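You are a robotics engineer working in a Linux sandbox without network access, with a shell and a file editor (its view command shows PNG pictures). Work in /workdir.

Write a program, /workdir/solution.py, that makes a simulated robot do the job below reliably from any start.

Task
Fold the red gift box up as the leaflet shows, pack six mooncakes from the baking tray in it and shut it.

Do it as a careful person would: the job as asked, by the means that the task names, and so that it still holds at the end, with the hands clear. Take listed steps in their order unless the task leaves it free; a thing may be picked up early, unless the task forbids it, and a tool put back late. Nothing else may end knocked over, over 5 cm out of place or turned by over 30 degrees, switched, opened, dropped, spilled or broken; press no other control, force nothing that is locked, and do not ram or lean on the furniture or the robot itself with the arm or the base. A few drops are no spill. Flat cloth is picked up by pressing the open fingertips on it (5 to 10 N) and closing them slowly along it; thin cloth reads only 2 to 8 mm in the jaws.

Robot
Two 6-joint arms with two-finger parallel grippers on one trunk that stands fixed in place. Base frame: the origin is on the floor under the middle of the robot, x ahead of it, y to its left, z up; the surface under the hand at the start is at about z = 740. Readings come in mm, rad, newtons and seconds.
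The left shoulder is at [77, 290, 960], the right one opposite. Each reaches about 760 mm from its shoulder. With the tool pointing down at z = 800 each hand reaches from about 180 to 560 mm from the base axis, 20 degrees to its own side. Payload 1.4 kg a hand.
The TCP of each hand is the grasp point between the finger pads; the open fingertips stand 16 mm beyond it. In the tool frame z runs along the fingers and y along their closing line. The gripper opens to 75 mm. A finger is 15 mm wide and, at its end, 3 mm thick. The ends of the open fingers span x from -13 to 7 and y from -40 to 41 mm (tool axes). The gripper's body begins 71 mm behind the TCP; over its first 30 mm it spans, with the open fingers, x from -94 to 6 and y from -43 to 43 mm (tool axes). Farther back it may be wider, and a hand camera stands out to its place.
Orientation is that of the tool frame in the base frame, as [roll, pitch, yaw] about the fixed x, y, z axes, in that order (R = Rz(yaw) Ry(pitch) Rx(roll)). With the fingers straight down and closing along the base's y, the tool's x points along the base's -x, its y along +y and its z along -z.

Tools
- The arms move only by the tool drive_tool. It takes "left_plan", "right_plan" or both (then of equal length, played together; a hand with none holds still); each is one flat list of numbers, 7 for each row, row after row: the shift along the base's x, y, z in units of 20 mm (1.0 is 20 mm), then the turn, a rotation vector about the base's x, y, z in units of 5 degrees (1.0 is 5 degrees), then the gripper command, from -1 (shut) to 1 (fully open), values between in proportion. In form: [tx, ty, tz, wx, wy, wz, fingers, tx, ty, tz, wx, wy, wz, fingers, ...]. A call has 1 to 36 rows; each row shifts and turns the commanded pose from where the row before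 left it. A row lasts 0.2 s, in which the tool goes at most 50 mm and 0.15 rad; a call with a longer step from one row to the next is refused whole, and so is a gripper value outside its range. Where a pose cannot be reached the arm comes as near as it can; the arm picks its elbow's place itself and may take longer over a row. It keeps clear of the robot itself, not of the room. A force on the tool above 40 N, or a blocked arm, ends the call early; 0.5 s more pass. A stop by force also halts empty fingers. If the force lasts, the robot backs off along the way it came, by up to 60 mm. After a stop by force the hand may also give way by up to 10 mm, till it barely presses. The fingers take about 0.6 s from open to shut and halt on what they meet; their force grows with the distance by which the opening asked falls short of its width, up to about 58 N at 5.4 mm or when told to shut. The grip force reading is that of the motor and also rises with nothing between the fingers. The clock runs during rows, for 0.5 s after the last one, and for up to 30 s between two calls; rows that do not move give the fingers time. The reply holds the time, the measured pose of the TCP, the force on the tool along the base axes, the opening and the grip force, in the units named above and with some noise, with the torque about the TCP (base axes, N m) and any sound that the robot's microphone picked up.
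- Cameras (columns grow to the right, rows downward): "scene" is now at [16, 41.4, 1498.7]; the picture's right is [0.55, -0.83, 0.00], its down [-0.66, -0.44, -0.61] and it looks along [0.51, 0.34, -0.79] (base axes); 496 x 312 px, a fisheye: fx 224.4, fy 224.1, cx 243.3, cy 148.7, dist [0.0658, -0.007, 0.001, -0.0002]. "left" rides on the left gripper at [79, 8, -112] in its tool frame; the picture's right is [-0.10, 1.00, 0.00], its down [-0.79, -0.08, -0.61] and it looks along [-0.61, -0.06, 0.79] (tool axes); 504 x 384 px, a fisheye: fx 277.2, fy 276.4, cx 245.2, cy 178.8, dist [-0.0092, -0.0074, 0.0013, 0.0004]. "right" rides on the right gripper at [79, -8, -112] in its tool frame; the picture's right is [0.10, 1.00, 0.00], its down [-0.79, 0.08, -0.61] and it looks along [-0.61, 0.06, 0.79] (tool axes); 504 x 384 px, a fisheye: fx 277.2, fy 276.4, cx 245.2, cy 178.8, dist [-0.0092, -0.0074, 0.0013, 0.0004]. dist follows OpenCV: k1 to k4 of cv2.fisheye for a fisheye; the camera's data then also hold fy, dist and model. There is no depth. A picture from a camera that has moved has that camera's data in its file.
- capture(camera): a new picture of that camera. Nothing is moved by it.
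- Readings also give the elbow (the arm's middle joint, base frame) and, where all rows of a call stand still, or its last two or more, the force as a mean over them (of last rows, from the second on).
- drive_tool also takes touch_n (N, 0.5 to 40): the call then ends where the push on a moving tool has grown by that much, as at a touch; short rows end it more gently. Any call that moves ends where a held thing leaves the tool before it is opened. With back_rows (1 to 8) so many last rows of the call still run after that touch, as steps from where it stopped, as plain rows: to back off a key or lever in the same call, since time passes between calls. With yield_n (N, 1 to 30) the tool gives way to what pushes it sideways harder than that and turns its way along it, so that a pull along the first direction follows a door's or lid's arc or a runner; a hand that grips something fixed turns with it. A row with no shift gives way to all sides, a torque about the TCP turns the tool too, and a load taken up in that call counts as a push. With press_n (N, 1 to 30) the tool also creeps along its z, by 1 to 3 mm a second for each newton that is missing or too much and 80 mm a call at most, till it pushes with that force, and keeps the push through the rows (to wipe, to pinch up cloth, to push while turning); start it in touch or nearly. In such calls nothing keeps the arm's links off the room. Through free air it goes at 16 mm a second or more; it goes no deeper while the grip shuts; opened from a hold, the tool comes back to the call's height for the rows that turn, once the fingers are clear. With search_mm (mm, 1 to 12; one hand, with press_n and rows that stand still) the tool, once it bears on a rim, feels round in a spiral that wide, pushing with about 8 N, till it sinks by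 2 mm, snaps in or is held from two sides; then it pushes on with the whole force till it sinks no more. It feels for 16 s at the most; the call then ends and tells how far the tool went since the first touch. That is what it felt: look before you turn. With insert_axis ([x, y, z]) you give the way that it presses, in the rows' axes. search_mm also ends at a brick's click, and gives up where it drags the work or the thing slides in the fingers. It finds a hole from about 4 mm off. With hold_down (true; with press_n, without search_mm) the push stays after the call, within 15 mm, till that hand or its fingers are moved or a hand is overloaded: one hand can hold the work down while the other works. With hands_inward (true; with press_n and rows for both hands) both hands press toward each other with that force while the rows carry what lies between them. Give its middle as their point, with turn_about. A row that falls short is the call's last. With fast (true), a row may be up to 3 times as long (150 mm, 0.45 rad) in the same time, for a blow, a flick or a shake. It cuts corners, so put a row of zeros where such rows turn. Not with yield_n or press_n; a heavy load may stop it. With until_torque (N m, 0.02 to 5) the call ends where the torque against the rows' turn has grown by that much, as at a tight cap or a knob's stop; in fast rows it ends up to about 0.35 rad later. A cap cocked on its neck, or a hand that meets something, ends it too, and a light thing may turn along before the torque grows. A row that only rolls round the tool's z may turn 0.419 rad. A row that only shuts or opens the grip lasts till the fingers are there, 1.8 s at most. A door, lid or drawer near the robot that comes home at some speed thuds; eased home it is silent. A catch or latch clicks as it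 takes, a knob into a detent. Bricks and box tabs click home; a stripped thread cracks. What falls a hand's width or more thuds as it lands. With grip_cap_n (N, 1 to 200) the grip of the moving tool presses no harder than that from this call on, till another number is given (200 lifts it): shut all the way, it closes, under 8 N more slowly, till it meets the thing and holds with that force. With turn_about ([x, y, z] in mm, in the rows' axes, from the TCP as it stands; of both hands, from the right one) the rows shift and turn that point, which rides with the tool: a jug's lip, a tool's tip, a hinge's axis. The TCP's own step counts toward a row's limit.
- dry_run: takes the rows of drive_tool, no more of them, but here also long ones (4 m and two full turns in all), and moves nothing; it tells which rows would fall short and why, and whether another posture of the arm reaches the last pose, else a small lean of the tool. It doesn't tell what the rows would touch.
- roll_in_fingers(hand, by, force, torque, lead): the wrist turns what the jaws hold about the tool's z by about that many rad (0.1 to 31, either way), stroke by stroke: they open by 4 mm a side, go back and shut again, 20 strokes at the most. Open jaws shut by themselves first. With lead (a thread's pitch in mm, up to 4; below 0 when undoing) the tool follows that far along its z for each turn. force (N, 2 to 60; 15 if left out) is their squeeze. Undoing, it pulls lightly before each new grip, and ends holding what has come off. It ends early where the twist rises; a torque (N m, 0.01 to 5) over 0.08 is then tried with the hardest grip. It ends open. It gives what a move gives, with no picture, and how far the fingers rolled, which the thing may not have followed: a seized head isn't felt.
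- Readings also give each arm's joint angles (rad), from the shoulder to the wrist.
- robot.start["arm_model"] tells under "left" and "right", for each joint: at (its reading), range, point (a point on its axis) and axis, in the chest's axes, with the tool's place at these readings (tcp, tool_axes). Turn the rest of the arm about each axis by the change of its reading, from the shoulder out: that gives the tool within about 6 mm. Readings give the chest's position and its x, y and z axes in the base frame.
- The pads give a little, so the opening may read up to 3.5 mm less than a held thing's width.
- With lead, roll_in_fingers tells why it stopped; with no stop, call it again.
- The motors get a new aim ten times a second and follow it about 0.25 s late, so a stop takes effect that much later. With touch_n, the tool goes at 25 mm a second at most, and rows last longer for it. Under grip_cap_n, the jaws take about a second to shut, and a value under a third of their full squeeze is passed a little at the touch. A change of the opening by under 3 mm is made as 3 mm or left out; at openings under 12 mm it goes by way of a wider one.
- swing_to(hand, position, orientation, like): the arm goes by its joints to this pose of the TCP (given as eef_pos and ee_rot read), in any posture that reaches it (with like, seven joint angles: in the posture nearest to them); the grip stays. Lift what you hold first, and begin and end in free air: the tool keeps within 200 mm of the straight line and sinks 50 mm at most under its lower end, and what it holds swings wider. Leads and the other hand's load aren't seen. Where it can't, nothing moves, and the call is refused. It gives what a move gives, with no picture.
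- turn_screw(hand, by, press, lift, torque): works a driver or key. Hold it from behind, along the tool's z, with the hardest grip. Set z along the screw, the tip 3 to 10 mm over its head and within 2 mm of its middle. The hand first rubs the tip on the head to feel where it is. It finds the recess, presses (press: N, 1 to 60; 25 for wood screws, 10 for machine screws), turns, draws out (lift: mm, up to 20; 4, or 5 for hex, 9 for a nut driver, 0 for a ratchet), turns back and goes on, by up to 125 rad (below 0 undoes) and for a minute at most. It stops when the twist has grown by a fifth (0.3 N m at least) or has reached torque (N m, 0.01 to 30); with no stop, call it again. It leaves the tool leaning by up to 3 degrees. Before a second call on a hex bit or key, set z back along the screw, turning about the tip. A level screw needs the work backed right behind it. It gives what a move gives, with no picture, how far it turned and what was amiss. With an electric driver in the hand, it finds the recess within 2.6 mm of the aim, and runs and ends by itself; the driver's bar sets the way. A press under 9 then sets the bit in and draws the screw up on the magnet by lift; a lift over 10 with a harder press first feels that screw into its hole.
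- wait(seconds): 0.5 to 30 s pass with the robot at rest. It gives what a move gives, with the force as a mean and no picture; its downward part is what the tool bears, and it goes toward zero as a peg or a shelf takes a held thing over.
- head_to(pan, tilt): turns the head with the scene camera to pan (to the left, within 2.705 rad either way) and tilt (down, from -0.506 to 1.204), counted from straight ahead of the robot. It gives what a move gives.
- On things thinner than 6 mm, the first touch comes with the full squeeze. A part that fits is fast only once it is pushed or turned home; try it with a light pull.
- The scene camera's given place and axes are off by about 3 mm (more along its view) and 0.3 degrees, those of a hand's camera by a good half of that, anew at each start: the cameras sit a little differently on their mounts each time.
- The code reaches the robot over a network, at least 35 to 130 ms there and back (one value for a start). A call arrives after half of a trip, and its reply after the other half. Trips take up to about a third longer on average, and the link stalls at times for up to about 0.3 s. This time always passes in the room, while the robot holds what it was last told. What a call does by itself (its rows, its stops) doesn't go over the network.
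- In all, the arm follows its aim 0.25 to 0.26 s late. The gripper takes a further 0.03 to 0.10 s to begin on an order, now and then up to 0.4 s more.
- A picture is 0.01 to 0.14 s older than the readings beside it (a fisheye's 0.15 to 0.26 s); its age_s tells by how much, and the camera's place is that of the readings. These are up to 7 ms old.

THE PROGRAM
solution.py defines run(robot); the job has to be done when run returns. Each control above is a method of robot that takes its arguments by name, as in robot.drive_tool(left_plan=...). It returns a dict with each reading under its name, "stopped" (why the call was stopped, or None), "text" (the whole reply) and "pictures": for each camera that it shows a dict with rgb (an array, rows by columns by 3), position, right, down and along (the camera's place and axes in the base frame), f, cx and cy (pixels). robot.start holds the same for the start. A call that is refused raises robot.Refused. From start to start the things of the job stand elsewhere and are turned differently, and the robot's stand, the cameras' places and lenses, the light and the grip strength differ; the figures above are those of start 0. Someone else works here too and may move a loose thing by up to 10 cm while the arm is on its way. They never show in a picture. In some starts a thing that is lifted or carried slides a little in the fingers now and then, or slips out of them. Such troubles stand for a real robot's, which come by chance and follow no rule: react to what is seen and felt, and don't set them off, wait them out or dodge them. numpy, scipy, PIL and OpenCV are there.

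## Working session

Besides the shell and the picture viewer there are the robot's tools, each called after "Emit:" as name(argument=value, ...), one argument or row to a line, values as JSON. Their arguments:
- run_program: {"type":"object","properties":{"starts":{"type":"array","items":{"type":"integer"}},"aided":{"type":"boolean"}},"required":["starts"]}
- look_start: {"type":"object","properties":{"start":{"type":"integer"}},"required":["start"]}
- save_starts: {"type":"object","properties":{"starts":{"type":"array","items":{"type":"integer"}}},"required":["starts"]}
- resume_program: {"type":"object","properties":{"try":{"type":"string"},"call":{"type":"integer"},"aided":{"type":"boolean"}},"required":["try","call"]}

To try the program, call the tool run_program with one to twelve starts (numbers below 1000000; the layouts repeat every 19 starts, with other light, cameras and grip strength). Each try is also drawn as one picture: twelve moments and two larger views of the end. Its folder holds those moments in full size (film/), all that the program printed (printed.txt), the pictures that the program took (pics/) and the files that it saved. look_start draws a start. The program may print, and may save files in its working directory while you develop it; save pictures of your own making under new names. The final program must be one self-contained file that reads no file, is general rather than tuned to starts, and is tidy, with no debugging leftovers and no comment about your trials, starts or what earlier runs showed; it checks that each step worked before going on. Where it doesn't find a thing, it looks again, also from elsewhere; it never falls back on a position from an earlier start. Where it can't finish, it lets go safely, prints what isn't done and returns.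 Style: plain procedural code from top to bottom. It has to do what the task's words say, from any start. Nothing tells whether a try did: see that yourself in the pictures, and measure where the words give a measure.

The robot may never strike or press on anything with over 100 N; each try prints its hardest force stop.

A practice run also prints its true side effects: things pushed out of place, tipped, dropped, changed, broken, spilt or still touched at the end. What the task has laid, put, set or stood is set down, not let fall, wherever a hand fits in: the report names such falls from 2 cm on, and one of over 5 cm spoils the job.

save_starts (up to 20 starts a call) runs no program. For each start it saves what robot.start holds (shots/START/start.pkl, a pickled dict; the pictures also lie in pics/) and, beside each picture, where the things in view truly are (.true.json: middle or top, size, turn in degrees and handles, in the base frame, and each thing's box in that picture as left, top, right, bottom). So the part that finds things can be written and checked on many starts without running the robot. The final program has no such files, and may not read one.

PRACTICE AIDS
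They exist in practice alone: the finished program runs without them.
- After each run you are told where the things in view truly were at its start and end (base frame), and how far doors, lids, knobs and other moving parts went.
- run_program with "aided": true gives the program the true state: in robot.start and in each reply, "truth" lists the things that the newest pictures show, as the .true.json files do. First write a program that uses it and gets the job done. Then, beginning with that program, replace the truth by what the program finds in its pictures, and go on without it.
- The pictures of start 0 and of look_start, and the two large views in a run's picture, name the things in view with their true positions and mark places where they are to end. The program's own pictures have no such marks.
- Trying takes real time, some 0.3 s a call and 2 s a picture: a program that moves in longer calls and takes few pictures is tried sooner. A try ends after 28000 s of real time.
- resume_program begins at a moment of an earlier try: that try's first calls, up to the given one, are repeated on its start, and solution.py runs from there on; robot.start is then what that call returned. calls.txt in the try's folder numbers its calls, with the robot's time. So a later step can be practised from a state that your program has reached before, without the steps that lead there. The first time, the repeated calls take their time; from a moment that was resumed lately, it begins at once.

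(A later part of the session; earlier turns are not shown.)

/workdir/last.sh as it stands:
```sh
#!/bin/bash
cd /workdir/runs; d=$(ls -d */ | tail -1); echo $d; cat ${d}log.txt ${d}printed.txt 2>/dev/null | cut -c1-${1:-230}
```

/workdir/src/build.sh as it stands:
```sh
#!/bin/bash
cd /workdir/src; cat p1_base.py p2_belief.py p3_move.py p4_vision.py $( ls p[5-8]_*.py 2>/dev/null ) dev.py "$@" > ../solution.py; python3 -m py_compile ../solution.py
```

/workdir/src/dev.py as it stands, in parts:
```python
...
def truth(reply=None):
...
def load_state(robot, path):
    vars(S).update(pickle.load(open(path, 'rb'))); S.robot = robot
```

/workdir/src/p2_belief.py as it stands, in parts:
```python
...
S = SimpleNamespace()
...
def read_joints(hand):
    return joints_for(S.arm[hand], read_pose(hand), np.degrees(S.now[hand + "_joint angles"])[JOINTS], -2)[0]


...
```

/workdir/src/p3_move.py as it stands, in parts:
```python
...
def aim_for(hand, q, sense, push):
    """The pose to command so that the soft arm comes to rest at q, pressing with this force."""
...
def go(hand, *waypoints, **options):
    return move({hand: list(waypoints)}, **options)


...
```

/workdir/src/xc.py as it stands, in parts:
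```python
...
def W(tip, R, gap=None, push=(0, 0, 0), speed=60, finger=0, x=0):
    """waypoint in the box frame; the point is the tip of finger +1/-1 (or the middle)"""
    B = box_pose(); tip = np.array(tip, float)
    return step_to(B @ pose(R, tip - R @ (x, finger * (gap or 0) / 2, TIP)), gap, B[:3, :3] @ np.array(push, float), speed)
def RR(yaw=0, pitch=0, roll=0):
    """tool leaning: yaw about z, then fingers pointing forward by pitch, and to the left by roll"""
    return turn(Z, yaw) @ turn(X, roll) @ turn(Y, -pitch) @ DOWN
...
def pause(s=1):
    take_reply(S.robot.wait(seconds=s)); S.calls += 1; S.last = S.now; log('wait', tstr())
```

```bash
/workdir/last.sh
```

```text
012_start3/
#19 t=44 l tip [  -0.4 -118.8   -0.3] e [-0.4  1.1 -1.4] F [-0.8  2.3 24.8] gap 71.8 0.0  | box=[357 171 742   8   0] 
#20 t=45 l tip [  -0.2 -121.5   -0.3] e [-0.2 -1.  -1.7] F [-1.1  0.7 21.8] gap 63.6 9.3  | box=[357 167 741   9   0] 
#21 t=48 l tip [  -0.7 -115.7    7.6] e [-0.7  3.3 -3.3] F [ 0.7 -4.  22. ] gap 62.2 15.8  | box=[357 167 741   9   0] rs=21 
#22 t=50 l tip [  -1.2 -112.4   12.9] e [-1.2  3.  -5.1] F [-0.4 -4.3 20. ] gap 53.3 8.4  | box=[357 169 741   9   0] rs=37 
#23 t=56 l tip [   2.3 -127.8   -0.3] e [ 2.3 -4.4 -1.5] F [-0.8  1.5 22.9] gap 67.3 0.1  | box=[357 170 741   9   0] rs=15 
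#24 t=57 l tip [   1.  -121.8    0.4] e [ 1.  -2.3 -1. ] F [-0.1 -1.6 22.2] gap 52.2 14.6  | box=[357 168 741   9   0] rs=15 
#25 t=60 l tip [  -1.1 -117.3    6.6] e [-1.1  0.6 -4. ] F [ 1.7 -4.6 20.9] gap 50.0 11.0  | box=[357 168 741   9   0] rs=35 
#26 t=62 l tip [  -1.2 -114.2   11. ] e [-1.2 -0.4 -6.1] F [ 2.3 -5.8 19.9] gap 45.1 8.2  | box=[357 170 741   9   0] rs=50 
#27 t=67 l tip [   2.2 -129.8    0.4] e [ 2.2 -9.4 -0.9] F [-0.9 -2.1 23.5] gap 61.8 0.1  | box=[357 171 742   9   0] rs=19 
#28 t=68 l tip [   1.3 -125.1    0.3] e [ 1.3 -9.6 -1.3] F [-0.2 -5.7 21.6] gap 51.4 0.1  | box=[357 171 742   9   0] rs=18 
#29 t=70 l tip [   0.2 -121.     3.5] e [  0.2 -10.5  -1.3] F [ 1.2 -3.6 20.4] gap 45.1 15.7  | box=[357 171 741   9   0] rs=23 
#30 t=71 l tip [   1.2 -121.8   10.8] e [  1.2 -15.5   5.3] F [ 1.8 -6.8 22.7] gap 32.9 26.7  | box=[357 172 741   9   0] rs=35 
#31 t=72 l tip [   0.8 -121.4   14.9] e [  0.8 -19.   10.9] F [-3.2 -5.2 27.8] gap 24.1 53.1  | box=[357 172 741   9   0] rs=43 
#32 t=72 l tip [  -0.5 -120.6   12.5] e [ -0.5 -19.1   9.3] F [-2.9 -4.4 28.8] gap 24.1 53.0  | box=[357 172 741   9   0] rs=43 
#33 t=74 l tip [  -0.5 -114.3   19.3] e [ -0.5 -12.9  15.6] F [-2.  -2.4 29.8] gap 21.8 51.0  | box=[357 172 741   9   0] rs=60 
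#34 t=78 l tip [   2.2 -118.5    1.6] e [ 2.2 -5.  -1.4] F [-0.  -2.2 24.7] gap 30.0 0.0  | box=[355 182 748   9   3] rs=3 rbe=1 rfe=1 back=1 front=1 rw=1 
#35 t=82 l tip [   0.4 -107.    -2.4] e [ 0.4 -5.9 -6.3] F [ 0.6 -5.6 19.5] gap 0.0 40.4  | box=[355 183 746   9   3] rs=2 rbe=1 rfe=1 front=1 rw=1 
#36 t=87 l tip [   3.8 -124.5    1.7] e [  3.8 -11.   -1.3] F [-1.3 -0.1 23.7] gap 29.6 0.1  | box=[356 186 745   9   2] rs=2 rbe=1 rfe=1 front=1 rw=1 
#37 t=89 l tip [ -2.2 -99.9  76.9] e [-2.2  1.1 -3.1] F [-0.4  0.9 -2.6] gap 30.0 0.1  | box=[355 203 742   7   0] rs=12 rbe=1 rfe=1 front=1 rw=1 
wait box=[355 203 742   7   0] rs=12 rbe=1 rfe=1 front=1 rw=1
wait box=[355 203 742   7   0] rs=12 rbe=1 rfe=1 front=1 rw=1
```

```bash
cd /workdir/src; cat > x3.py <<'E'
def run(robot):
    load_state(robot, '/workdir/runs/008_start3/state_cal.pkl')
    R = RR(-20, 0, -15)
    go('left', W((0, 50, 60), R, 0, speed=120), W((0, 50, 5), R, 0), W((0, 50, 3), R, 0, (0, 0, -25)))
    h = 'right'
    def arc(a, r, off=0):
        d = np.array([0, -np.cos(np.radians(a)), np.sin(np.radians(a))]); n = np.array([0, d[2], -d[1]])
        return np.array([0, -101.5, 1.5]) + r * d - off * n, d, n
    R = RR(0, 10, 8)
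    go(h, W((0, -160, 60), R, 0, speed=120), W((0, -160, 6), R, 0), W((0, -160, 0), R, 0, (0, 0, -3)))
    go(h, W((0, -153, 0), R, 0, (0, 3, -3), 20), W((0, -153, 0), R, 0, (0, 12, -3), 60))
    for a in [5, 15, 25, 35]:
        p, d, n = arc(a, 51.7, 1.5)
        go(h, W(p, R, 0, -12 * d + min(a / 22, 1) * 3 * n, 60))
    go(h, W(p + (0, -15, 0), R, 0), W((0, -175, 10), R, 0))
    R = RR(0, 10, 35)
    go(h, W((0, -165, 4), R, 0), W((0, -146, 3), R, 0))
    for top, seq in [(60, (25, 40, 50, 60)), (90, (60, 75, 90)), (115, (90, 105, 115)), (135, (115, 125, 135))]:
        for a in seq:
            p, d, n = arc(a, 42, 4)
            go(h, W(p, R, 0, 3 * n - (4 * d if a < 45 else 0), 60))
        p, d, n = arc(top - 40, 42, 4)
        go(h, W(p, R, 0))
    go(h, W((0, -150, 80), R, 0))
    pause(1); pause(30)
E
./build.sh xc.py x3.py
```

```text
(no output)
```

Emit:
resume_program(
  try="008_start3",
  call=18,
  aided=true,
)

```text
start 3: the program ran to its end; ended at 107 s after 29 calls; force stops 0; side effects: giftbox is still touched; picture: runs/013_start3/film.png
truly, at the start (base frame, mm): red gift box middle [357.0, 171.0, 741.0], turned -82.0 degrees; mooncake middle [305.0, -79.0, 756.0], turned 96.0 degrees; red gift box inside top [359.0, 171.0, 743.0], turned -82.0 degrees; mooncake middle [394.0, -149.0, 756.0], turned 147.0 degrees; mooncake middle [464.0, -61.0, 756.0], turned 164.0 degrees; mooncake middle [473.0, -140.0, 756.0], turned -179.0 degrees; mooncake middle [385.0, -70.0, 756.0], turned 130.0 degrees; mooncake middle [314.0, -158.0, 756.0], turned 113.0 degrees; red gift box front wall middle [257.0, 156.0, 741.0], turned to -0.0 degrees (shut 90.0, open 0.0); red gift box wall top middle [229.0, 152.0, 741.0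], turned to -0.0 degrees (shut 90.0, open 0.0); red gift box inner wall middle [202.0, 148.0, 741.0], turned to -0.0 degrees (shut 90.0, open 0.0); red gift box right front ear middle [274.0, 31.0, 741.0], turned to -0.0 degrees (shut 90.0, open 0.0); red gift box right side middle [375.0, 46.0, 741.0], turned to 0.0 degrees (shut 90.0, open 0.0); red gift box back wall middle [457.0, 186.0, 741.0], turned to -0.0 degrees (shut 90.0, open 0.0); red gift box left front ear middle [237.0, 281.0, 741.0], turned to -0.0 degrees (shut 90.0, open 0.0); red gift box left side middle [339.0, 296.0, 741.0], turned to 0.0 degrees (shut 90.0, open 0.0)
truly, at the end (base frame, mm): red gift box middle [357.0, 171.0, 741.0], turned -82.0 degrees; mooncake middle [305.0, -79.0, 756.0], turned 96.0 degrees; red gift box inside top [359.0, 171.0, 743.0], turned -82.0 degrees; mooncake middle [394.0, -149.0, 756.0], turned 147.0 degrees; mooncake middle [464.0, -61.0, 756.0], turned 164.0 degrees; mooncake middle [473.0, -140.0, 756.0], turned -179.0 degrees; mooncake middle [385.0, -70.0, 756.0], turned 130.0 degrees; mooncake middle [314.0, -158.0, 756.0], turned 113.0 degrees; red gift box left side middle [338.0, 296.0, 741.0], turned to 0.0 degrees (shut 90.0, open 0.0); red gift box right side middle [376.0, 46.0, 741.0], turned to 0.0 degrees (shut 90.0, open 0.0); red gift box back wall middle [457.0, 186.0, 741.0], turned to 0.0 degrees (shut 90.0, open 0.0); red gift box front wall middle [257.0, 156.0, 742.0], turned to 0.0 degrees (shut 90.0, open 0.0); red gift box left back ear middle [438.0, 310.0, 741.0], turned to 0.0 degrees (shut 90.0, open 0.0); red gift box left front ear middle [237.0, 281.0, 742.0], turned to -0.0 degrees (shut 90.0, open 0.0); red gift box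 right front ear middle [274.0, 31.0, 742.0], turned to 0.0 degrees (shut 90.0, open 0.0); red gift box right back ear middle [475.0, 61.0, 742.0], turned to 0.0 degrees (shut 90.0, open 0.0)
truly, parts that move: red gift box front wall turns from 90 (shut) to 0 (open) degrees: -0 at the start, -0 to -0 on the way, 0 at the end; red gift box wall top turns from 90 (shut) to 0 (open) degrees: -0 at the start, -0 to -0 on the way, -0 at the end; red gift box inner wall turns from 90 (shut) to 0 (open) degrees: -0 at the start, -0 to -0 on the way, -0 at the end; red gift box right front ear turns from 90 (shut) to 0 (open) degrees: -0 at the start, -0 to -0 on the way, 0 at the end; red gift box right side turns from 90 (shut) to 0 (open) degrees: 0 at the start, 0 to 3.8 on the way, 0 at the end; red gift box back wall turns from 90 (shut) to 0 (open) degrees: -0 at the start, -0 to -0 on the way, 0 at the end; red gift box left front ear turns from 90 (shut) to 0 (open) degrees: -0 at the start, -0 to -0 on the way, -0 at the end; red gift box left side turns from 90 (shut) to 0 (open) degrees: 0 at the start, 0 to 0 on the way, 0 at the end
```

```bash
/workdir/last.sh | sed 's/gap.*|//'
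```

```text
013_start3/
#19 t=43 l tip [-1.  52.9  1.2] e [-1.   2.9 -1.8] F [-0.4 -0.  27.6]  box=[357 171 741   8   0] 
#20 t=47 r tip [  -2.8 -163.5   -1.7] e [-2.8 -3.5 -1.7] F [-3.  -3.   3.9]  box=[357 171 741   8   0] 
#21 t=49 r tip [  -2.1 -147.4    1. ] e [-2.1  5.6  1. ] F [ -4.1 -15.7   3.6]  box=[357 171 741   8   0] 
#22 t=50 r tip [  -0.8 -147.7    2.8] e [-0.8  5.4 -1.7] F [ 2.2 -7.9 -1.8]  box=[357 171 741   8   0] 
#23 t=50 r tip [  -0.9 -147.6    6. ] e [-0.9  4.3 -7.5] F [ -0.9 -10.4  -3.4]  box=[357 171 741   8   0] rs=4 
#24 t=51 r tip [ -0.5 -83.   32.2] e [-0.5 66.  10.2] F [ 1.8  2.3 -1.6]  box=[357 171 741   8   0] rs=0 
#25 t=52 r tip [ -1.9 -81.2  36.5] e [-1.9 63.5  6.5] F [-0.6 -1.1 -0.1]  box=[357 171 741   8   0] rs=0 
#26 t=54 r tip [  -2.6 -171.6    9.9] e [-2.6  3.4 -0.1] F [ 0.7 -0.2  1.9]  box=[357 171 741   8   0] rs=0 
#27 t=56 r tip [   3.3 -149.5    1.3] e [ 3.3 -3.5 -1.7] F [-1.9 -3.   3.1]  box=[357 171 741   8   0] 
#28 t=57 r tip [   4.  -120.3   31.4] e [ 4.  20.9 15.8] F [ 0.8  0.5 -3.3]  box=[357 171 741   8   0] 
#29 t=58 r tip [   2.3 -119.9   34.7] e [ 2.3 16.3  9.3] F [ 1.3  0.2 -1.9]  box=[357 171 741   8   0] 
#30 t=59 r tip [   7.3 -118.    44.9] e [ 7.3 13.6 13.7] F [ 2.6  0.4 -4.4]  box=[357 171 741   8   0] 
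#31 t=60 r tip [   2.8 -112.9   45.4] e [ 2.8 13.   9.6] F [ 2.6  1.2 -1.8]  box=[357 171 741   8   0] 
#32 t=61 r tip [  -4.2 -140.3   13. ] e [-4.2  2.   0.9] F [-1.6 -0.9  1. ]  box=[357 171 741   8   0] 
#33 t=62 r tip [   8.7 -114.    48.1] e [ 8.7 12.  12.3] F [ 0.9  0.7 -0.5]  box=[357 171 741   8   0] 
#34 t=63 r tip [   3.4 -102.5   51.4] e [ 3.4 13.8 10.4] F [ 1.5 -0.1  0.1]  box=[357 171 741   8   0] 
#35 t=64 r tip [  0.5 -91.9  54.1] e [ 0.5 13.6 10.6] F [-1.2 -0.7  0.6]  box=[357 171 741   8   0] 
#36 t=65 r tip [  -2.9 -129.4   30.4] e [-2.9  2.1 -0.7] F [-1.3 -0.6  2.2]  box=[357 171 741   8   0] 
#37 t=66 r tip [  3.9 -95.6  50.9] e [3.9 9.9 7.4] F [-3.8 -3.6  1.5]  box=[357 171 741   8   0] 
#38 t=67 r tip [ -1.7 -84.5  49.4] e [-1.7 10.   6.3] F [-0.2 -1.2  0.4]  box=[357 171 741   8   0] 
#39 t=67 r tip [ -4.  -80.5  43.1] e [-4.   6.9  1.9] F [-2.4 -2.2 -0.7]  box=[357 171 741   8   0] 
#40 t=69 r tip [  -2.7 -115.    36.7] e [-2.7  1.2 -4.3] F [ 2.4  2.5 -1.6]  box=[357 171 741   8   0] 
#41 t=70 r tip [ -2.1 -80.8  43.1] e [-2.1  6.5  1.8] F [-0.3 -1.6  1.1]  box=[357 171 741   8   0] 
#42 t=70 r tip [ -5.9 -77.6  35.3] e [-5.9  3.1 -2.9] F [-4.1 -3.5  0.3]  box=[357 171 741   8   0] 
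#43 t=71 r tip [ -5.7 -73.2  29. ] e [-5.7  1.4 -5.1] F [-1.7 -2.5 -0.1]  box=[357 171 741   8   0] 
#44 t=73 r tip [  -2.8 -101.3   40.2] e [-2.8  0.5 -3.5] F [ 3.6  2.6 -1.3]  box=[357 171 741   8   0] 
#45 t=74 r tip [  -1.7 -149.8   77.3] e [-1.7  0.2 -2.7] F [ 1.4  2.6 -1.6]  box=[357 171 741   8   0] 
wait box=[357 171 741   8   0]
wait box=[357 171 741   8   0]
```

```bash
cd /workdir/src; cat > x3.py <<'E'
def arc(a, r, off=0):
    d = np.array([0, -np.cos(np.radians(a)), np.sin(np.radians(a))]); n = np.array([0, d[2], -d[1]])
    return np.array([0, -101.5, 1.5]) + r * d - off * n, d, n
def run(robot):
    load_state(robot, '/workdir/runs/008_start3/state_cal.pkl')
    R = RR(-20, 0, -20)
    go('left', W((0, 60, 60), R, 0, speed=120), W((0, 60, 5), R, 0), W((0, 60, 3), R, 0, (0, 0, -25)))
    h = 'right'
    R = RR(0, 10, 3)
    go(h, W((0, -160, 60), R, 75, speed=120, finger=-1), W((0, -160, 6), R, 75, finger=-1), W((0, -160, 0), R, 75, (0, 0, -3), finger=-1))
    go(h, W((0, -151.2, 0), R, 75, (0, 3, -4), 20, finger=-1), W((0, -151.2, 0), R, 75, (0, 10, -4), 60, finger=-1))
    for a in [0, 5, 15, 25, 35, 45]:
        p, d, n = arc(a, 49.7, 1.5)
        go(h, W(p, R, 75, -10 * d + min(a / 22, 1) * 3 * n, 60, finger=-1))
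    go(h, W(p + (0, -10, 0), R, 75, finger=-1), W((0, -175, 30), R, 75, finger=-1))
    if truth()['right side'] < 8: return
    R = RR(0, 10, 35)
    go(h, W((0, -165, 20), R, 0), W((0, -165, 4), R, 0), W((0, -146, 3), R, 0))
    for top, seq in [(60, (30, 40, 50, 60)), (90, (60, 75, 90)), (115, (90, 105, 115)), (135, (115, 125, 135))]:
        go(h, *[W(arc(a, 42, 4)[0], R, 0, 3 * arc(a, 42)[2] - (4 * arc(a, 42)[1] if a < 45 else 0), 60) for a in seq])
        p, d, n = arc(top - 45, 42, 4)
        go(h, W(p, R, 0))
    go(h, W((0, -150, 80), R, 0))
    pause(1); pause(30)
E
./build.sh xc.py x3.py
```

```text
(no output)
```

Emit:
resume_program(
  try="008_start3",
  call=18,
  aided=true,
)

```text
start 3: the program ran to its end; ended at 103 s after 22 calls; force stops 0; side effects: giftbox is still touched; picture: runs/014_start3/film.png
truly, at the start (base frame, mm): red gift box middle [357.0, 171.0, 741.0], turned -82.0 degrees; mooncake middle [305.0, -79.0, 756.0], turned 96.0 degrees; red gift box inside top [359.0, 171.0, 743.0], turned -82.0 degrees; mooncake middle [394.0, -149.0, 756.0], turned 147.0 degrees; mooncake middle [464.0, -61.0, 756.0], turned 164.0 degrees; mooncake middle [473.0, -140.0, 756.0], turned -179.0 degrees; mooncake middle [385.0, -70.0, 756.0], turned 130.0 degrees; mooncake middle [314.0, -158.0, 756.0], turned 113.0 degrees; red gift box front wall middle [257.0, 156.0, 741.0], turned to -0.0 degrees (shut 90.0, open 0.0); red gift box wall top middle [229.0, 152.0, 741.0], turned to -0.0 degrees (shut 90.0, open 0.0); red gift box inner wall middle [202.0, 148.0, 741.0], turned to -0.0 degrees (shut 90.0, open 0.0); red gift box right front ear middle [274.0, 31.0, 741.0], turned to -0.0 degrees (shut 90.0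, open 0.0); red gift box right side middle [375.0, 46.0, 741.0], turned to 0.0 degrees (shut 90.0, open 0.0); red gift box back wall middle [457.0, 186.0, 741.0], turned to -0.0 degrees (shut 90.0, open 0.0); red gift box left front ear middle [237.0, 281.0, 741.0], turned to -0.0 degrees (shut 90.0, open 0.0); red gift box left side middle [339.0, 296.0, 741.0], turned to 0.0 degrees (shut 90.0, open 0.0)
truly, at the end (base frame, mm): red gift box middle [357.0, 171.0, 741.0], turned -82.0 degrees; mooncake middle [305.0, -79.0, 756.0], turned 96.0 degrees; red gift box inside top [359.0, 171.0, 743.0], turned -82.0 degrees; mooncake middle [394.0, -149.0, 756.0], turned 147.0 degrees; mooncake middle [464.0, -61.0, 756.0], turned 164.0 degrees; mooncake middle [473.0, -140.0, 756.0], turned -179.0 degrees; mooncake middle [385.0, -70.0, 756.0], turned 130.0 degrees; mooncake middle [314.0, -158.0, 756.0], turned 113.0 degrees; red gift box left side middle [338.0, 296.0, 741.0], turned to 0.0 degrees (shut 90.0, open 0.0); red gift box right side middle [374.0, 59.0, 763.0], turned to 62.4 degrees (shut 90.0, open 0.0); red gift box left back ear middle [438.0, 311.0, 742.0], turned to 0.0 degrees (shut 90.0, open 0.0); red gift box back wall middle [457.0, 186.0, 741.0], turned to 0.0 degrees (shut 90.0, open 0.0); red gift box left front ear middle [237.0, 281.0, 742.0], turned to -0.0 degrees (shut 90.0, open 0.0); red gift box front wall middle [257.0, 156.0, 742.0], turned to -0.0 degrees (shut 90.0, open 0.0); red gift box right front ear middle [272.0, 44.0, 763.0], turned to 0.0 degrees (shut 90.0, open 0.0); red gift box right back ear middle [473.0, 74.0, 763.0], turned to 0.0 degrees (shut 90.0, open 0.0)
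truly, parts that move: red gift box front wall turns from 90 (shut) to 0 (open) degrees: -0 at the start, -0 to -0 on the way, -0 at the end; red gift box wall top turns from 90 (shut) to 0 (open) degrees: -0 at the start, -0 to -0 on the way, -0 at the end; red gift box inner wall turns from 90 (shut) to 0 (open) degrees: -0 at the start, -0 to -0 on the way, -0 at the end; red gift box right front ear turns from 90 (shut) to 0 (open) degrees: -0 at the start, -0 to -0 on the way, 0 at the end; red gift box right side turns from 90 (shut) to 0 (open) degrees: 0 at the start, 0 to 125.4 on the way, 62.4 at the end; red gift box back wall turns from 90 (shut) to 0 (open) degrees: -0 at the start, -0 to -0 on the way, 0 at the end; red gift box left front ear turns from 90 (shut) to 0 (open) degrees: -0 at the start, -0 to -0 on the way, -0 at the end; red gift box left side turns from 90 (shut) to 0 (open) degrees: 0 at the start, 0 to 0 on the way, 0 at the end
```

```bash
/workdir/last.sh | sed 's/gap.*|//'
```

```text
014_start3/
#19 t=43 l tip [-1.2 62.6  0.8] e [-1.2  2.6 -2.2] F [-2.  -0.  26.2]  box=[357 171 741   8   0] 
#20 t=48 r tip [  -2.6 -125.9    0.1] e [-2.6 -3.4 -1.9] F [-3.  -3.   5.3]  box=[357 171 741   8   0] 
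#21 t=49 r tip [   0.  -108.3    2. ] e [0.  5.5 0. ] F [ -1.9 -11.2   4.4]  box=[357 171 741   8   0] 
#22 t=50 r tip [   0.8 -108.7    2.7] e [0.8 5.1 0.8] F [ -0.7 -10.4  -0.4]  box=[357 171 741   8   0] 
#23 t=51 r tip [   1.5 -108.5    3.9] e [ 1.5  5.2 -2.4] F [-1.9 -8.3 -0.8]  box=[357 171 741   8   0] rs=0 
#24 t=51 r tip [   1.3 -108.3    7.3] e [ 1.3  4.2 -7.5] F [-1.4 -9.2 -2.7]  box=[357 171 741   8   0] rs=5 
#25 t=52 r tip [   1.1 -107.6   10.5] e [  1.1   2.2 -12.6] F [ -1.5 -11.7  -3.1]  box=[357 171 741   8   0] rs=8 
#26 t=53 r tip [   0.7 -106.3   16. ] e [  0.7  -0.7 -14.7] F [ -0.8 -12.2  -2. ]  box=[357 171 741   8   0] rs=16 
#27 t=54 r tip [   0.7 -101.7   26.8] e [  0.7  -1.5 -10.7] F [ 4.2 -6.8 -0.3]  box=[357 171 741   8   0] rs=30 
#28 t=55 r tip [  -3.8 -138.7   27.2] e [-3.8 -1.1 -4.7] F [ 3.3  3.  -1.2]  box=[357 171 741   8   0] rs=10 
#29 t=59 r tip [   3.5 -149.9    1.9] e [ 3.5 -3.9 -1.1] F [-0.6 -1.9  0.7]  box=[357 171 741   8   0] rs=9 
#30 t=60 r tip [   6.4 -142.1   24.7] e [  6.4 -16.1 -11.2] F [ 1.  -6.3 -0.7]  box=[357 171 741   8   0] rs=34 
#31 t=61 r tip [   3.8 -149.2    7.8] e [ 3.8 -6.1 -0.7] F [ 0.1 -0.3  1.5]  box=[357 171 741   8   0] rs=15 
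#32 t=63 r tip [   5.6 -131.9   32.8] e [  5.6 -26.4 -10.7] F [ -2.1 -10.4   3.7]  box=[357 171 741   8   0] rs=50 
#33 t=64 r tip [   1.5 -140.3   24.8] e [ 1.5 -6.2 -3.6] F [ 1.  -0.6 -1.4]  box=[357 171 741   8   0] rs=40 
#34 t=66 r tip [  3.1 -94.   40.4] e [ 3.1 -6.6 -0.8] F [-5.  -6.8  2.8]  box=[357 171 741   8   0] rs=103 
#35 t=67 r tip [  -2.8 -123.2   31.7] e [-2.8 -3.6 -7.9] F [ 3.8  2.4 -2.2]  box=[357 171 741   8   0] rs=63 
#36 t=68 r tip [ -0.9 -82.7  29.5] e [-0.9 -8.1 -4.5] F [-3.6 -5.2  3.1]  box=[357 171 741   8   0] rs=125 
#37 t=70 r tip [  -5.  -110.8   32.6] e [ -5.   -5.3 -10.9] F [ 0.4  0.5 -0.9]  box=[357 171 741   8   0] rs=81 
#38 t=71 r tip [  -1.3 -150.6   76.3] e [-1.3 -0.6 -3.7] F [ 2.7  2.1 -1.6]  box=[357 171 741   8   0] rs=62 
wait box=[357 171 741   8   0] rs=62
wait box=[357 171 741   8   0] rs=62
```

```bash
cd /workdir/src; cat > x3.py <<'E'
def arc(a, r, off=0):
    d = np.array([0, -np.cos(np.radians(a)), np.sin(np.radians(a))]); n = np.array([0, d[2], -d[1]])
    return np.array([0, -101.5, 1.5]) + r * d - off * n, d, n
def run(robot):
    load_state(robot, '/workdir/runs/008_start3/state_cal.pkl')
    S.now = robot.start; S.calls = 38
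    h = 'right'; R = RR(0, 10, 30)
    S.aim[h] = aim_for(h, read_joints(h), np.zeros(6), np.zeros(3)); S.goal[h] = None; S.gap[h] = 0
    go(h, W((0, -150, 40), R, 0))
    for top, hold in [(125, 0), (125, 20), (150, 0), (180, 0), (180, 10)]:
        go(h, *[W(arc(a, 40, 4)[0], R, 0, 5 * arc(a, 42)[2], 90) for a in np.linspace(70, top, 5)])
        if hold: pause(hold)
        go(h, *[W(arc(a, 40, 4)[0], R, 0, speed=90) for a in np.linspace(top - 20, 45, 4)])
    go(h, W((0, -150, 80), R, 0))
    pause(30)
E
./build.sh xc.py x3.py; grep -c . ../runs/014_start3/calls.txt
```

```text
40
```

Emit:
resume_program(
  try="014_start3",
  call=38,
  aided=true,
)

```text
start 3: the program ran to its end; ended at 155 s after 15 calls; force stops 0; side effects: giftbox is still touched; picture: runs/015_start3/film.png
truly, at the start (base frame, mm): red gift box middle [357.0, 171.0, 741.0], turned -82.0 degrees; mooncake middle [305.0, -79.0, 756.0], turned 96.0 degrees; red gift box inside top [359.0, 171.0, 743.0], turned -82.0 degrees; mooncake middle [394.0, -149.0, 756.0], turned 147.0 degrees; mooncake middle [464.0, -61.0, 756.0], turned 164.0 degrees; mooncake middle [473.0, -140.0, 756.0], turned -179.0 degrees; mooncake middle [385.0, -70.0, 756.0], turned 130.0 degrees; mooncake middle [314.0, -158.0, 756.0], turned 113.0 degrees; red gift box front wall middle [257.0, 156.0, 741.0], turned to -0.0 degrees (shut 90.0, open 0.0); red gift box wall top middle [229.0, 152.0, 741.0], turned to -0.0 degrees (shut 90.0, open 0.0); red gift box inner wall middle [202.0, 148.0, 741.0], turned to -0.0 degrees (shut 90.0, open 0.0); red gift box right front ear middle [274.0, 31.0, 741.0], turned to -0.0 degrees (shut 90.0, open 0.0); red gift box right side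 middle [375.0, 46.0, 741.0], turned to 0.0 degrees (shut 90.0, open 0.0); red gift box back wall middle [457.0, 186.0, 741.0], turned to -0.0 degrees (shut 90.0, open 0.0); red gift box left front ear middle [237.0, 281.0, 741.0], turned to -0.0 degrees (shut 90.0, open 0.0); red gift box left side middle [339.0, 296.0, 741.0], turned to 0.0 degrees (shut 90.0, open 0.0)
truly, at the end (base frame, mm): red gift box middle [357.0, 171.0, 741.0], turned -82.0 degrees; mooncake middle [305.0, -79.0, 756.0], turned 96.0 degrees; red gift box inside top [359.0, 171.0, 743.0], turned -82.0 degrees; mooncake middle [394.0, -149.0, 756.0], turned 147.0 degrees; mooncake middle [464.0, -61.0, 756.0], turned 164.0 degrees; mooncake middle [473.0, -140.0, 756.0], turned -179.0 degrees; mooncake middle [385.0, -70.0, 756.0], turned 130.0 degrees; mooncake middle [314.0, -158.0, 756.0], turned 113.0 degrees; red gift box left side middle [338.0, 296.0, 741.0], turned to 0.0 degrees (shut 90.0, open 0.0); red gift box right side middle [375.0, 54.0, 760.0], turned to 47.7 degrees (shut 90.0, open 0.0); red gift box left back ear middle [438.0, 310.0, 742.0], turned to 0.0 degrees (shut 90.0, open 0.0); red gift box back wall middle [457.0, 186.0, 741.0], turned to 0.0 degrees (shut 90.0, open 0.0); red gift box left front ear middle [237.0, 281.0, 742.0], turned to -0.0 degrees (shut 90.0, open 0.0); red gift box front wall middle [257.0, 156.0, 742.0], turned to 0.0 degrees (shut 90.0, open 0.0); red gift box right back ear middle [474.0, 69.0, 760.0], turned to 0.0 degrees (shut 90.0, open 0.0); red gift box right front ear middle [273.0, 39.0, 760.0], turned to 0.0 degrees (shut 90.0, open 0.0)
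truly, parts that move: red gift box front wall turns from 90 (shut) to 0 (open) degrees: -0 at the start, -0 to -0 on the way, 0 at the end; red gift box wall top turns from 90 (shut) to 0 (open) degrees: -0 at the start, -0 to -0 on the way, -0 at the end; red gift box inner wall turns from 90 (shut) to 0 (open) degrees: -0 at the start, -0 to -0 on the way, -0 at the end; red gift box right front ear turns from 90 (shut) to 0 (open) degrees: -0 at the start, -0 to -0 on the way, 0 at the end; red gift box right side turns from 90 (shut) to 0 (open) degrees: 0 at the start, 0 to 125.4 on the way, 47.7 at the end; red gift box back wall turns from 90 (shut) to 0 (open) degrees: -0 at the start, -0 to -0 on the way, 0 at the end; red gift box left front ear turns from 90 (shut) to 0 (open) degrees: -0 at the start, -0 to -0 on the way, -0 at the end; red gift box left side turns from 90 (shut) to 0 (open) degrees: 0 at the start, 0 to 0 on the way, 0 at the end
```

```bash
/workdir/last.sh | sed 's/gap.*|//'
```

```text
015_start3/
#39 t=72 r tip [   1.8 -152.5   45.7] e [ 1.8 -2.5  5.7] F [ 0.6 -1.2  1.1]  box=[357 171 741   8   0] rs=62 
#40 t=74 r tip [ -4.9 -69.4  42.2] e [-4.9 12.4  5.6] F [-0.1 -1.1  0.1]  box=[357 171 741   8   0] rs=62 
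#41 t=76 r tip [  -5.7 -129.5   29.1] e [-5.7  3.1  2.2] F [1.2 2.  1.2]  box=[357 171 741   8   0] rs=44 
#42 t=77 r tip [ -3.2 -70.7  42.1] e [-3.2 11.2  5.5] F [-1.9 -2.   1.7]  box=[357 171 741   8   0] rs=48 
wait box=[357 171 741   8   0] rs=48
#44 t=99 r tip [  -5.5 -131.    29.4] e [-5.5  1.7  2.4] F [-0.4  1.9  1.4]  box=[357 171 741   8   0] rs=42 
#45 t=101 r tip [ -7.  -69.7  20.6] e [-7.  -0.9 -4.4] F [-1.7 -2.7  1.5]  box=[357 171 741   8   0] rs=48 
#46 t=103 r tip [  -6.8 -130.1   31.1] e [-6.8  2.6  4.1] F [1.3 2.5 1. ]  box=[357 171 741   8   0] rs=45 
#47 t=106 r tip [-11.6 -75.4   2.4] e [-11.6 -13.9  -3.1] F [-2.5 -2.4  5. ]  box=[357 171 741   8   0] rs=48 
#48 t=108 r tip [  -5.5 -130.9   31.2] e [-5.5  1.8  4.3] F [ 4.1  1.9 -1.4]  box=[357 171 741   8   0] rs=44 
#49 t=110 r tip [-10.2 -75.9   2. ] e [-10.2 -14.4  -3.5] F [-5.1 -4.7  6. ]  box=[357 171 741   8   0] rs=48 
wait box=[357 171 741   8   0] rs=48
#51 t=123 r tip [  -6.1 -129.7   31.5] e [-6.1  2.9  4.6] F [ 4.6  1.9 -2. ]  box=[357 171 741   8   0] rs=45 
#52 t=125 r tip [  -2.9 -149.9   85.4] e [-2.9  0.1  5.4] F [ 0.   0.2 -2.4]  box=[357 171 741   8   0] rs=48 
wait box=[357 171 741   8   0] rs=48
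```

```bash
cd /workdir/src; cat > x3.py <<'E'
def arc(a, r, off=0):
    d = np.array([0, -np.cos(np.radians(a)), np.sin(np.radians(a))]); n = np.array([0, d[2], -d[1]])
    return np.array([0, -101.5, 1.5]) + r * d - off * n, d, n
def run(robot):
    load_state(robot, '/workdir/runs/008_start3/state_cal.pkl')
    R = RR(-20, 0, -20)
    go('left', W((0, 60, 60), R, 0, speed=120), W((0, 60, 5), R, 0), W((0, 60, 3), R, 0, (0, 0, -25)))
    h = 'right'
    R = RR(0, 10, 3)
    go(h, W((0, -160, 60), R, 75, speed=120, finger=-1), W((0, -160, 6), R, 75, finger=-1), W((0, -160, 0), R, 75, (0, 0, -3), finger=-1))
    go(h, W((0, -151.2, 0), R, 75, (0, 3, -4), 20, finger=-1), W((0, -151.2, 0), R, 75, (0, 10, -4), 60, finger=-1))
    go(h, *[W(arc(a, 49.7, 1.5)[0], R, 75, -10 * arc(a, 1)[1] + (min(a / 22, 1) * 3 + 2 * (a > 0)) * arc(a, 1)[2], 60, finger=-1) for a in (0, 10, 20, 35, 50, 60)])
    go(h, W(arc(55, 60, 10)[0], R, 75, finger=-1), W((0, -175, 40), R, 75, finger=-1))
    if truth()['right side'] < 8: return
    R = RR(0, 10, 35)
    go(h, W((0, -165, 20), R, 0), W((0, -165, 4), R, 0), W((0, -140, 3), R, 0))
    for top, hold in [(90, 0), (125, 0), (125, 20), (150, 0), (180, 0), (180, 10)]:
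        go(h, *[W(arc(a, 35, 4)[0], R, 0, 6 * arc(a, 42)[2], 90) for a in np.linspace(30, top, 7)])
        if hold: pause(hold)
        go(h, *[W(arc(a, 35, 4)[0], R, 0, speed=90) for a in np.linspace(top - 20, 10, 6)])
    go(h, W((0, -160, 20), R, 0))
    pause(30)
E
./build.sh xc.py x3.py
```

```text
(no output)
```

Emit:
resume_program(
  try="008_start3",
  call=18,
  aided=true,
)

```text
start 3: the program ran to its end; ended at 145 s after 22 calls; force stops 0; side effects: giftbox is still touched; picture: runs/016_start3/film.png
truly, at the start (base frame, mm): red gift box middle [357.0, 171.0, 741.0], turned -82.0 degrees; mooncake middle [305.0, -79.0, 756.0], turned 96.0 degrees; red gift box inside top [359.0, 171.0, 743.0], turned -82.0 degrees; mooncake middle [394.0, -149.0, 756.0], turned 147.0 degrees; mooncake middle [464.0, -61.0, 756.0], turned 164.0 degrees; mooncake middle [473.0, -140.0, 756.0], turned -179.0 degrees; mooncake middle [385.0, -70.0, 756.0], turned 130.0 degrees; mooncake middle [314.0, -158.0, 756.0], turned 113.0 degrees; red gift box front wall middle [257.0, 156.0, 741.0], turned to -0.0 degrees (shut 90.0, open 0.0); red gift box wall top middle [229.0, 152.0, 741.0], turned to -0.0 degrees (shut 90.0, open 0.0); red gift box inner wall middle [202.0, 148.0, 741.0], turned to -0.0 degrees (shut 90.0, open 0.0); red gift box right front ear middle [274.0, 31.0, 741.0], turned to -0.0 degrees (shut 90.0, open 0.0); red gift box right side middle [375.0, 46.0, 741.0], turned to 0.0 degrees (shut 90.0, open 0.0); red gift box back wall middle [457.0, 186.0, 741.0], turned to -0.0 degrees (shut 90.0, open 0.0); red gift box left front ear middle [237.0, 281.0, 741.0], turned to -0.0 degrees (shut 90.0, open 0.0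); red gift box left side middle [339.0, 296.0, 741.0], turned to 0.0 degrees (shut 90.0, open 0.0)
truly, at the end (base frame, mm): red gift box middle [357.0, 171.0, 741.0], turned -82.0 degrees; mooncake middle [305.0, -79.0, 756.0], turned 96.0 degrees; red gift box inside top [359.0, 171.0, 743.0], turned -82.0 degrees; mooncake middle [394.0, -149.0, 756.0], turned 147.0 degrees; mooncake middle [464.0, -61.0, 756.0], turned 164.0 degrees; mooncake middle [473.0, -140.0, 756.0], turned -179.0 degrees; mooncake middle [385.0, -70.0, 756.0], turned 130.0 degrees; mooncake middle [314.0, -158.0, 756.0], turned 113.0 degrees; red gift box right side middle [375.0, 52.0, 758.0], turned to 41.7 degrees (shut 90.0, open 0.0); red gift box left side middle [339.0, 296.0, 742.0], turned to 0.0 degrees (shut 90.0, open 0.0); red gift box right front ear middle [273.0, 37.0, 758.0], turned to -0.0 degrees (shut 90.0, open 0.0); red gift box right back ear middle [474.0, 67.0, 758.0], turned to 0.0 degrees (shut 90.0, open 0.0); red gift box left back ear middle [438.0, 310.0, 742.0], turned to 0.0 degrees (shut 90.0, open 0.0); red gift box back wall middle [457.0, 186.0, 741.0], turned to 0.0 degrees (shut 90.0, open 0.0); red gift box left front ear middle [237.0, 280.0, 742.0], turned to -0.0 degrees (shut 90.0, open 0.0); baking tray middle [389.0, -109.0, 746.0], turned -84.0 degrees
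truly, parts that move: red gift box front wall turns from 90 (shut) to 0 (open) degrees: -0 at the start, -0 to -0 on the way, 0 at the end; red gift box wall top turns from 90 (shut) to 0 (open) degrees: -0 at the start, -0 to -0 on the way, -0 at the end; red gift box inner wall turns from 90 (shut) to 0 (open) degrees: -0 at the start, -0 to -0 on the way, -0 at the end; red gift box right front ear turns from 90 (shut) to 0 (open) degrees: -0 at the start, -0 to -0 on the way, -0 at the end; red gift box right side turns from 90 (shut) to 0 (open) degrees: 0 at the start, 0 to 121 on the way, 41.7 at the end; red gift box back wall turns from 90 (shut) to 0 (open) degrees: -0 at the start, -0 to -0 on the way, 0 at the end; red gift box left front ear turns from 90 (shut) to 0 (open) degrees: -0 at the start, -0 to -0 on the way, -0 at the end; red gift box left side turns from 90 (shut) to 0 (open) degrees: 0 at the start, 0 to 0 on the way, 0 at the end
```

```bash
/workdir/last.sh | sed 's/gap.*|//'
```

```text
016_start3/
#19 t=43 l tip [-0.2 63.6  0.8] e [-0.2  3.6 -2.2] F [-0.1 -0.2 26.9]  box=[357 171 741   8   0] 
#20 t=48 r tip [  -3.  -125.6    0.4] e [-3.  -3.  -1.6] F [1.2 0.2 5.6]  box=[357 171 741   8   0] 
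#21 t=49 r tip [  -0.9 -108.2    1.9] e [-0.9  5.6 -0.1] F [ -2.9 -11.6   4.3]  box=[357 171 741   8   0] 
#22 t=51 r tip [ -1.1 -94.4  35.5] e [ -1.1  -4.2 -10.3] F [ -1.6 -11.4   3.2]  box=[357 171 741   8   0] rs=45 
#23 t=53 r tip [  -3.7 -138.5   36.6] e [-3.7 -1.  -5.3] F [ 1.6  2.8 -0.5]  box=[357 171 741   8   0] rs=18 
#24 t=56 r tip [   1.7 -145.     2.2] e [ 1.7 -5.  -0.8] F [-2.5 -3.9  1.7]  box=[357 171 741   8   0] rs=18 
#25 t=58 r tip [   4.2 -101.9   40.1] e [4.2 3.6 3.6] F [ 2.4 -4.9 -0.9]  box=[357 171 741   8   0] rs=92 
#26 t=60 r tip [  -2.1 -135.2    3.8] e [-2.1  1.4  0.1] F [-0.1  0.3  1.3]  box=[357 171 741   8   0] rs=44 
#27 t=62 r tip [  3.9 -83.4  33.2] e [3.9 1.3 0.7] F [-1.6 -5.3  2.3]  box=[357 171 741   8   0] rs=121 
#28 t=64 r tip [  -3.  -136.3    1. ] e [-3.   0.4 -2.6] F [0.  0.2 1.1]  box=[357 171 741   8   0] rs=60 
#29 t=66 r tip [ -1.6 -72.3  31.3] e [-1.6 12.4 -1.2] F [-1.8 -0.7  1.3]  box=[357 171 741   8   0] rs=60 
wait box=[357 171 741   8   0] rs=60
#31 t=89 r tip [  -1.1 -128.5   11.9] e [-1.1  8.2  8.3] F [-0.3  0.   5.2]  box=[357 171 741   8   0] rs=23 
#32 t=91 r tip [ -7.3 -75.5   7.9] e [ -7.3  -2.3 -14.5] F [-1.9 -2.8 -0.7]  box=[357 171 741   8   0] rs=44 
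#33 t=93 r tip [  -0.4 -127.2   12.9] e [-0.4  9.5  9.3] F [0.3 1.6 2.8]  box=[357 171 741   8   0] rs=25 
#34 t=95 r tip [ -8.6 -77.2   0.9] e [ -8.6 -10.7  -4.6] F [-5.7 -5.8 10.9]  box=[357 171 741   8   0] rs=44 
#35 t=98 r tip [  -1.  -128.9   11.3] e [-1.   7.8  7.7] F [0.9 0.7 3.1]  box=[357 171 741   8   0] rs=21 
#36 t=100 r tip [ -7.3 -76.8   1.1] e [ -7.3 -10.3  -4.4] F [-4.2 -5.8 11.4]  box=[357 171 741   8   0] rs=43 
wait box=[357 171 741   8   0] rs=43
#38 t=114 r tip [  -2.2 -128.4   12. ] e [-2.2  8.3  8.4] F [-0.3  0.7  2.6]  box=[357 171 741   8   0] rs=22 
#39 t=115 r tip [  -3.1 -155.5   19.7] e [-3.1  4.5 -0.3] F [ 2.9  1.2 -1.8]  box=[357 171 741   8   0] rs=41 
wait box=[357 171 741   8   0] rs=42
```

```bash
cd /workdir/src; python3 - <<'E'
s=open('x3.py').read()
a=s.index('    for top, hold'); 
s=s[:a]+'''    for top, hold in [(125, 0), (125, 20), (155, 0), (185, 0), (185, 10)]:
        rest = truth()['right side']
        go(h, *[W(arc(a, 33, 4)[0], R, 0, np.clip((a - rest - 15) / 12, 0, 7) * arc(a, 42)[2], 90) for a in np.linspace(30, top, 9)])
        if hold: pause(hold)
        go(h, *[W(arc(a, 33, 4)[0], R, 0, speed=90) for a in np.linspace(top - 20, 25, 6)])
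    go(h, W((0, -160, 20), R, 0))
    pause(30)
'''
open('x3.py','w').write(s)
E
./build.sh xc.py x3.py
```

```text
(no output)
```

Emit:
resume_program(
  try="008_start3",
  call=18,
  aided=true,
)

```text
start 3: the program ran to its end; ended at 141 s after 20 calls; force stops 0; side effects: giftbox is still touched; picture: runs/017_start3/film.png
truly, at the start (base frame, mm): red gift box middle [357.0, 171.0, 741.0], turned -82.0 degrees; mooncake middle [305.0, -79.0, 756.0], turned 96.0 degrees; red gift box inside top [359.0, 171.0, 743.0], turned -82.0 degrees; mooncake middle [394.0, -149.0, 756.0], turned 147.0 degrees; mooncake middle [464.0, -61.0, 756.0], turned 164.0 degrees; mooncake middle [473.0, -140.0, 756.0], turned -179.0 degrees; mooncake middle [385.0, -70.0, 756.0], turned 130.0 degrees; mooncake middle [314.0, -158.0, 756.0], turned 113.0 degrees; red gift box front wall middle [257.0, 156.0, 741.0], turned to -0.0 degrees (shut 90.0, open 0.0); red gift box wall top middle [229.0, 152.0, 741.0], turned to -0.0 degrees (shut 90.0, open 0.0); red gift box inner wall middle [202.0, 148.0, 741.0], turned to -0.0 degrees (shut 90.0, open 0.0); red gift box right front ear middle [274.0, 31.0, 741.0], turned to -0.0 degrees (shut 90.0, open 0.0); red gift box right side middle [375.0, 46.0, 741.0], turned to 0.0 degrees (shut 90.0, open 0.0); red gift box back wall middle [457.0, 186.0, 741.0], turned to -0.0 degrees (shut 90.0, open 0.0); red gift box left front ear middle [237.0, 281.0, 741.0], turned to -0.0 degrees (shut 90.0, open 0.0); red gift box left side middle [339.0, 296.0, 741.0], turned to 0.0 degrees (shut 90.0, open 0.0)
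truly, at the end (base frame, mm): red gift box middle [357.0, 171.0, 741.0], turned -82.0 degrees; mooncake middle [305.0, -79.0, 756.0], turned 96.0 degrees; red gift box inside top [359.0, 171.0, 743.0], turned -82.0 degrees; mooncake middle [394.0, -149.0, 756.0], turned 147.0 degrees; mooncake middle [464.0, -61.0, 756.0], turned 164.0 degrees; mooncake middle [473.0, -140.0, 756.0], turned -179.0 degrees; mooncake middle [385.0, -70.0, 756.0], turned 130.0 degrees; mooncake middle [314.0, -158.0, 756.0], turned 113.0 degrees; red gift box left side middle [338.0, 296.0, 741.0], turned to 0.0 degrees (shut 90.0, open 0.0); red gift box right side middle [372.0, 70.0, 766.0], turned to 87.1 degrees (shut 90.0, open 0.0); red gift box right front ear middle [272.0, 48.0, 766.0], turned to -12.5 degrees (shut 90.0, open 0.0); baking tray middle [389.0, -109.0, 746.0], turned -84.0 degrees; red gift box left back ear middle [438.0, 311.0, 742.0], turned to 0.0 degrees (shut 90.0, open 0.0); red gift box right back ear middle [472.0, 78.0, 766.0], turned to -12.5 degrees (shut 90.0, open 0.0); red gift box back wall middle [457.0, 186.0, 741.0], turned to 0.0 degrees (shut 90.0, open 0.0); red gift box left front ear middle [237.0, 281.0, 742.0], turned to -0.0 degrees (shut 90.0, open 0.0)
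truly, parts that move: red gift box front wall turns from 90 (shut) to 0 (open) degrees: -0 at the start, -0 to -0 on the way, -0 at the end; red gift box wall top turns from 90 (shut) to 0 (open) degrees: -0 at the start, -0 to -0 on the way, -0 at the end; red gift box inner wall turns from 90 (shut) to 0 (open) degrees: -0 at the start, -0 to -0 on the way, -0 at the end; red gift box right front ear turns from 90 (shut) to 0 (open) degrees: -0 at the start, -27.9 to -0 on the way, -12.5 at the end; red gift box right side turns from 90 (shut) to 0 (open) degrees: 0 at the start, 0 to 146.6 on the way, 87.1 at the end; red gift box back wall turns from 90 (shut) to 0 (open) degrees: -0 at the start, -0 to -0 on the way, 0 at the end; red gift box left front ear turns from 90 (shut) to 0 (open) degrees: -0 at the start, -0 to -0 on the way, -0 at the end; red gift box left side turns from 90 (shut) to 0 (open) degrees: 0 at the start, 0 to 0 on the way, 0 at the end
```

```bash
/workdir/last.sh | sed 's/gap.*|//' | tail -14
```

```text
#25 t=59 r tip [  1.8 -82.4  29.2] e [ 1.8  3.5 -1.6] F [-2.2 -8.   2.1]  box=[357 171 741   8   0] rs=126 
#26 t=60 r tip [  -1.6 -131.4   13.3] e [-1.6  1.7  1.5] F [1.2 1.2 1.9]  box=[357 171 741   8   0] rs=62 
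#27 t=63 r tip [  2.5 -88.8  29.9] e [ 2.5 -2.9 -1. ] F [-1.4 -4.7  1.9]  box=[357 171 741   8   0] rs=116 
wait box=[357 171 741   8   0] rs=118
#29 t=85 r tip [  -2.6 -132.3    9.1] e [-2.6  0.8 -2.8] F [-3.3 -0.5  1. ]  box=[357 171 741   8   0] rs=67 
#30 t=88 r tip [  1.7 -81.   20.5] e [ 1.7 -7.7  1.4] F [-4.7 -7.2  8. ]  box=[357 171 741   8   0] rs=136 rbe=-3 rfe=-3 
#31 t=89 r tip [  -0.8 -130.5   13.1] e [-0.8  2.6  1.3] F [-0.3 -0.2  1.5]  box=[357 171 741   8   0] rs=71 rbe=-1 rfe=-1 
#32 t=92 r tip [  1.  -80.5  15.9] e [  1.  -12.2  13.3] F [-3.6 -7.8 15. ]  box=[357 171 741   8   0] rs=141 rbe=-12 rfe=-12 
#33 t=94 r tip [  -0.7 -130.7   13. ] e [-0.7  2.4  1.1] F [2.2 2.2 1. ]  box=[357 171 741   8   0] rs=77 rbe=-3 rfe=-3 
#34 t=96 r tip [  0.4 -78.8  16.6] e [  0.4 -10.5  14. ] F [-3.  -6.2 17.1]  box=[357 171 741   8   0] rs=142 rbe=-15 rfe=-15 
wait box=[357 171 741   8   0] rs=147 rbe=-28 rfe=-28
#36 t=109 r tip [  -0.5 -131.    14.5] e [-0.5  2.1  2.7] F [1.3 0.7 1.5]  box=[357 171 741   8   0] rs=87 rbe=-12 rfe=-12 
#37 t=110 r tip [  -3.6 -160.1   17.3] e [-3.6 -0.1 -2.7] F [ 3.8  1.1 -2. ]  box=[357 171 741   8   0] rs=87 rfe=-12 rbe=-12 
wait box=[357 171 741   8   0] rs=87 rfe=-12 rbe=-12
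```

```bash
cd /workdir/src; python3 - <<'E'
s=open('x3.py').read()
s=s.replace("[(125, 0), (125, 20), (155, 0), (185, 0), (185, 10)]","[(132, 0), (132, 10), (132, 30), (132, 60), (132, 120)]")
s=s.replace("if hold: pause(hold)","for _ in range(0, hold, 30): pause(min(hold, 30))")
open('x3.py','w').write(s)
E
./build.sh xc.py x3.py
```

```text
(no output)
```

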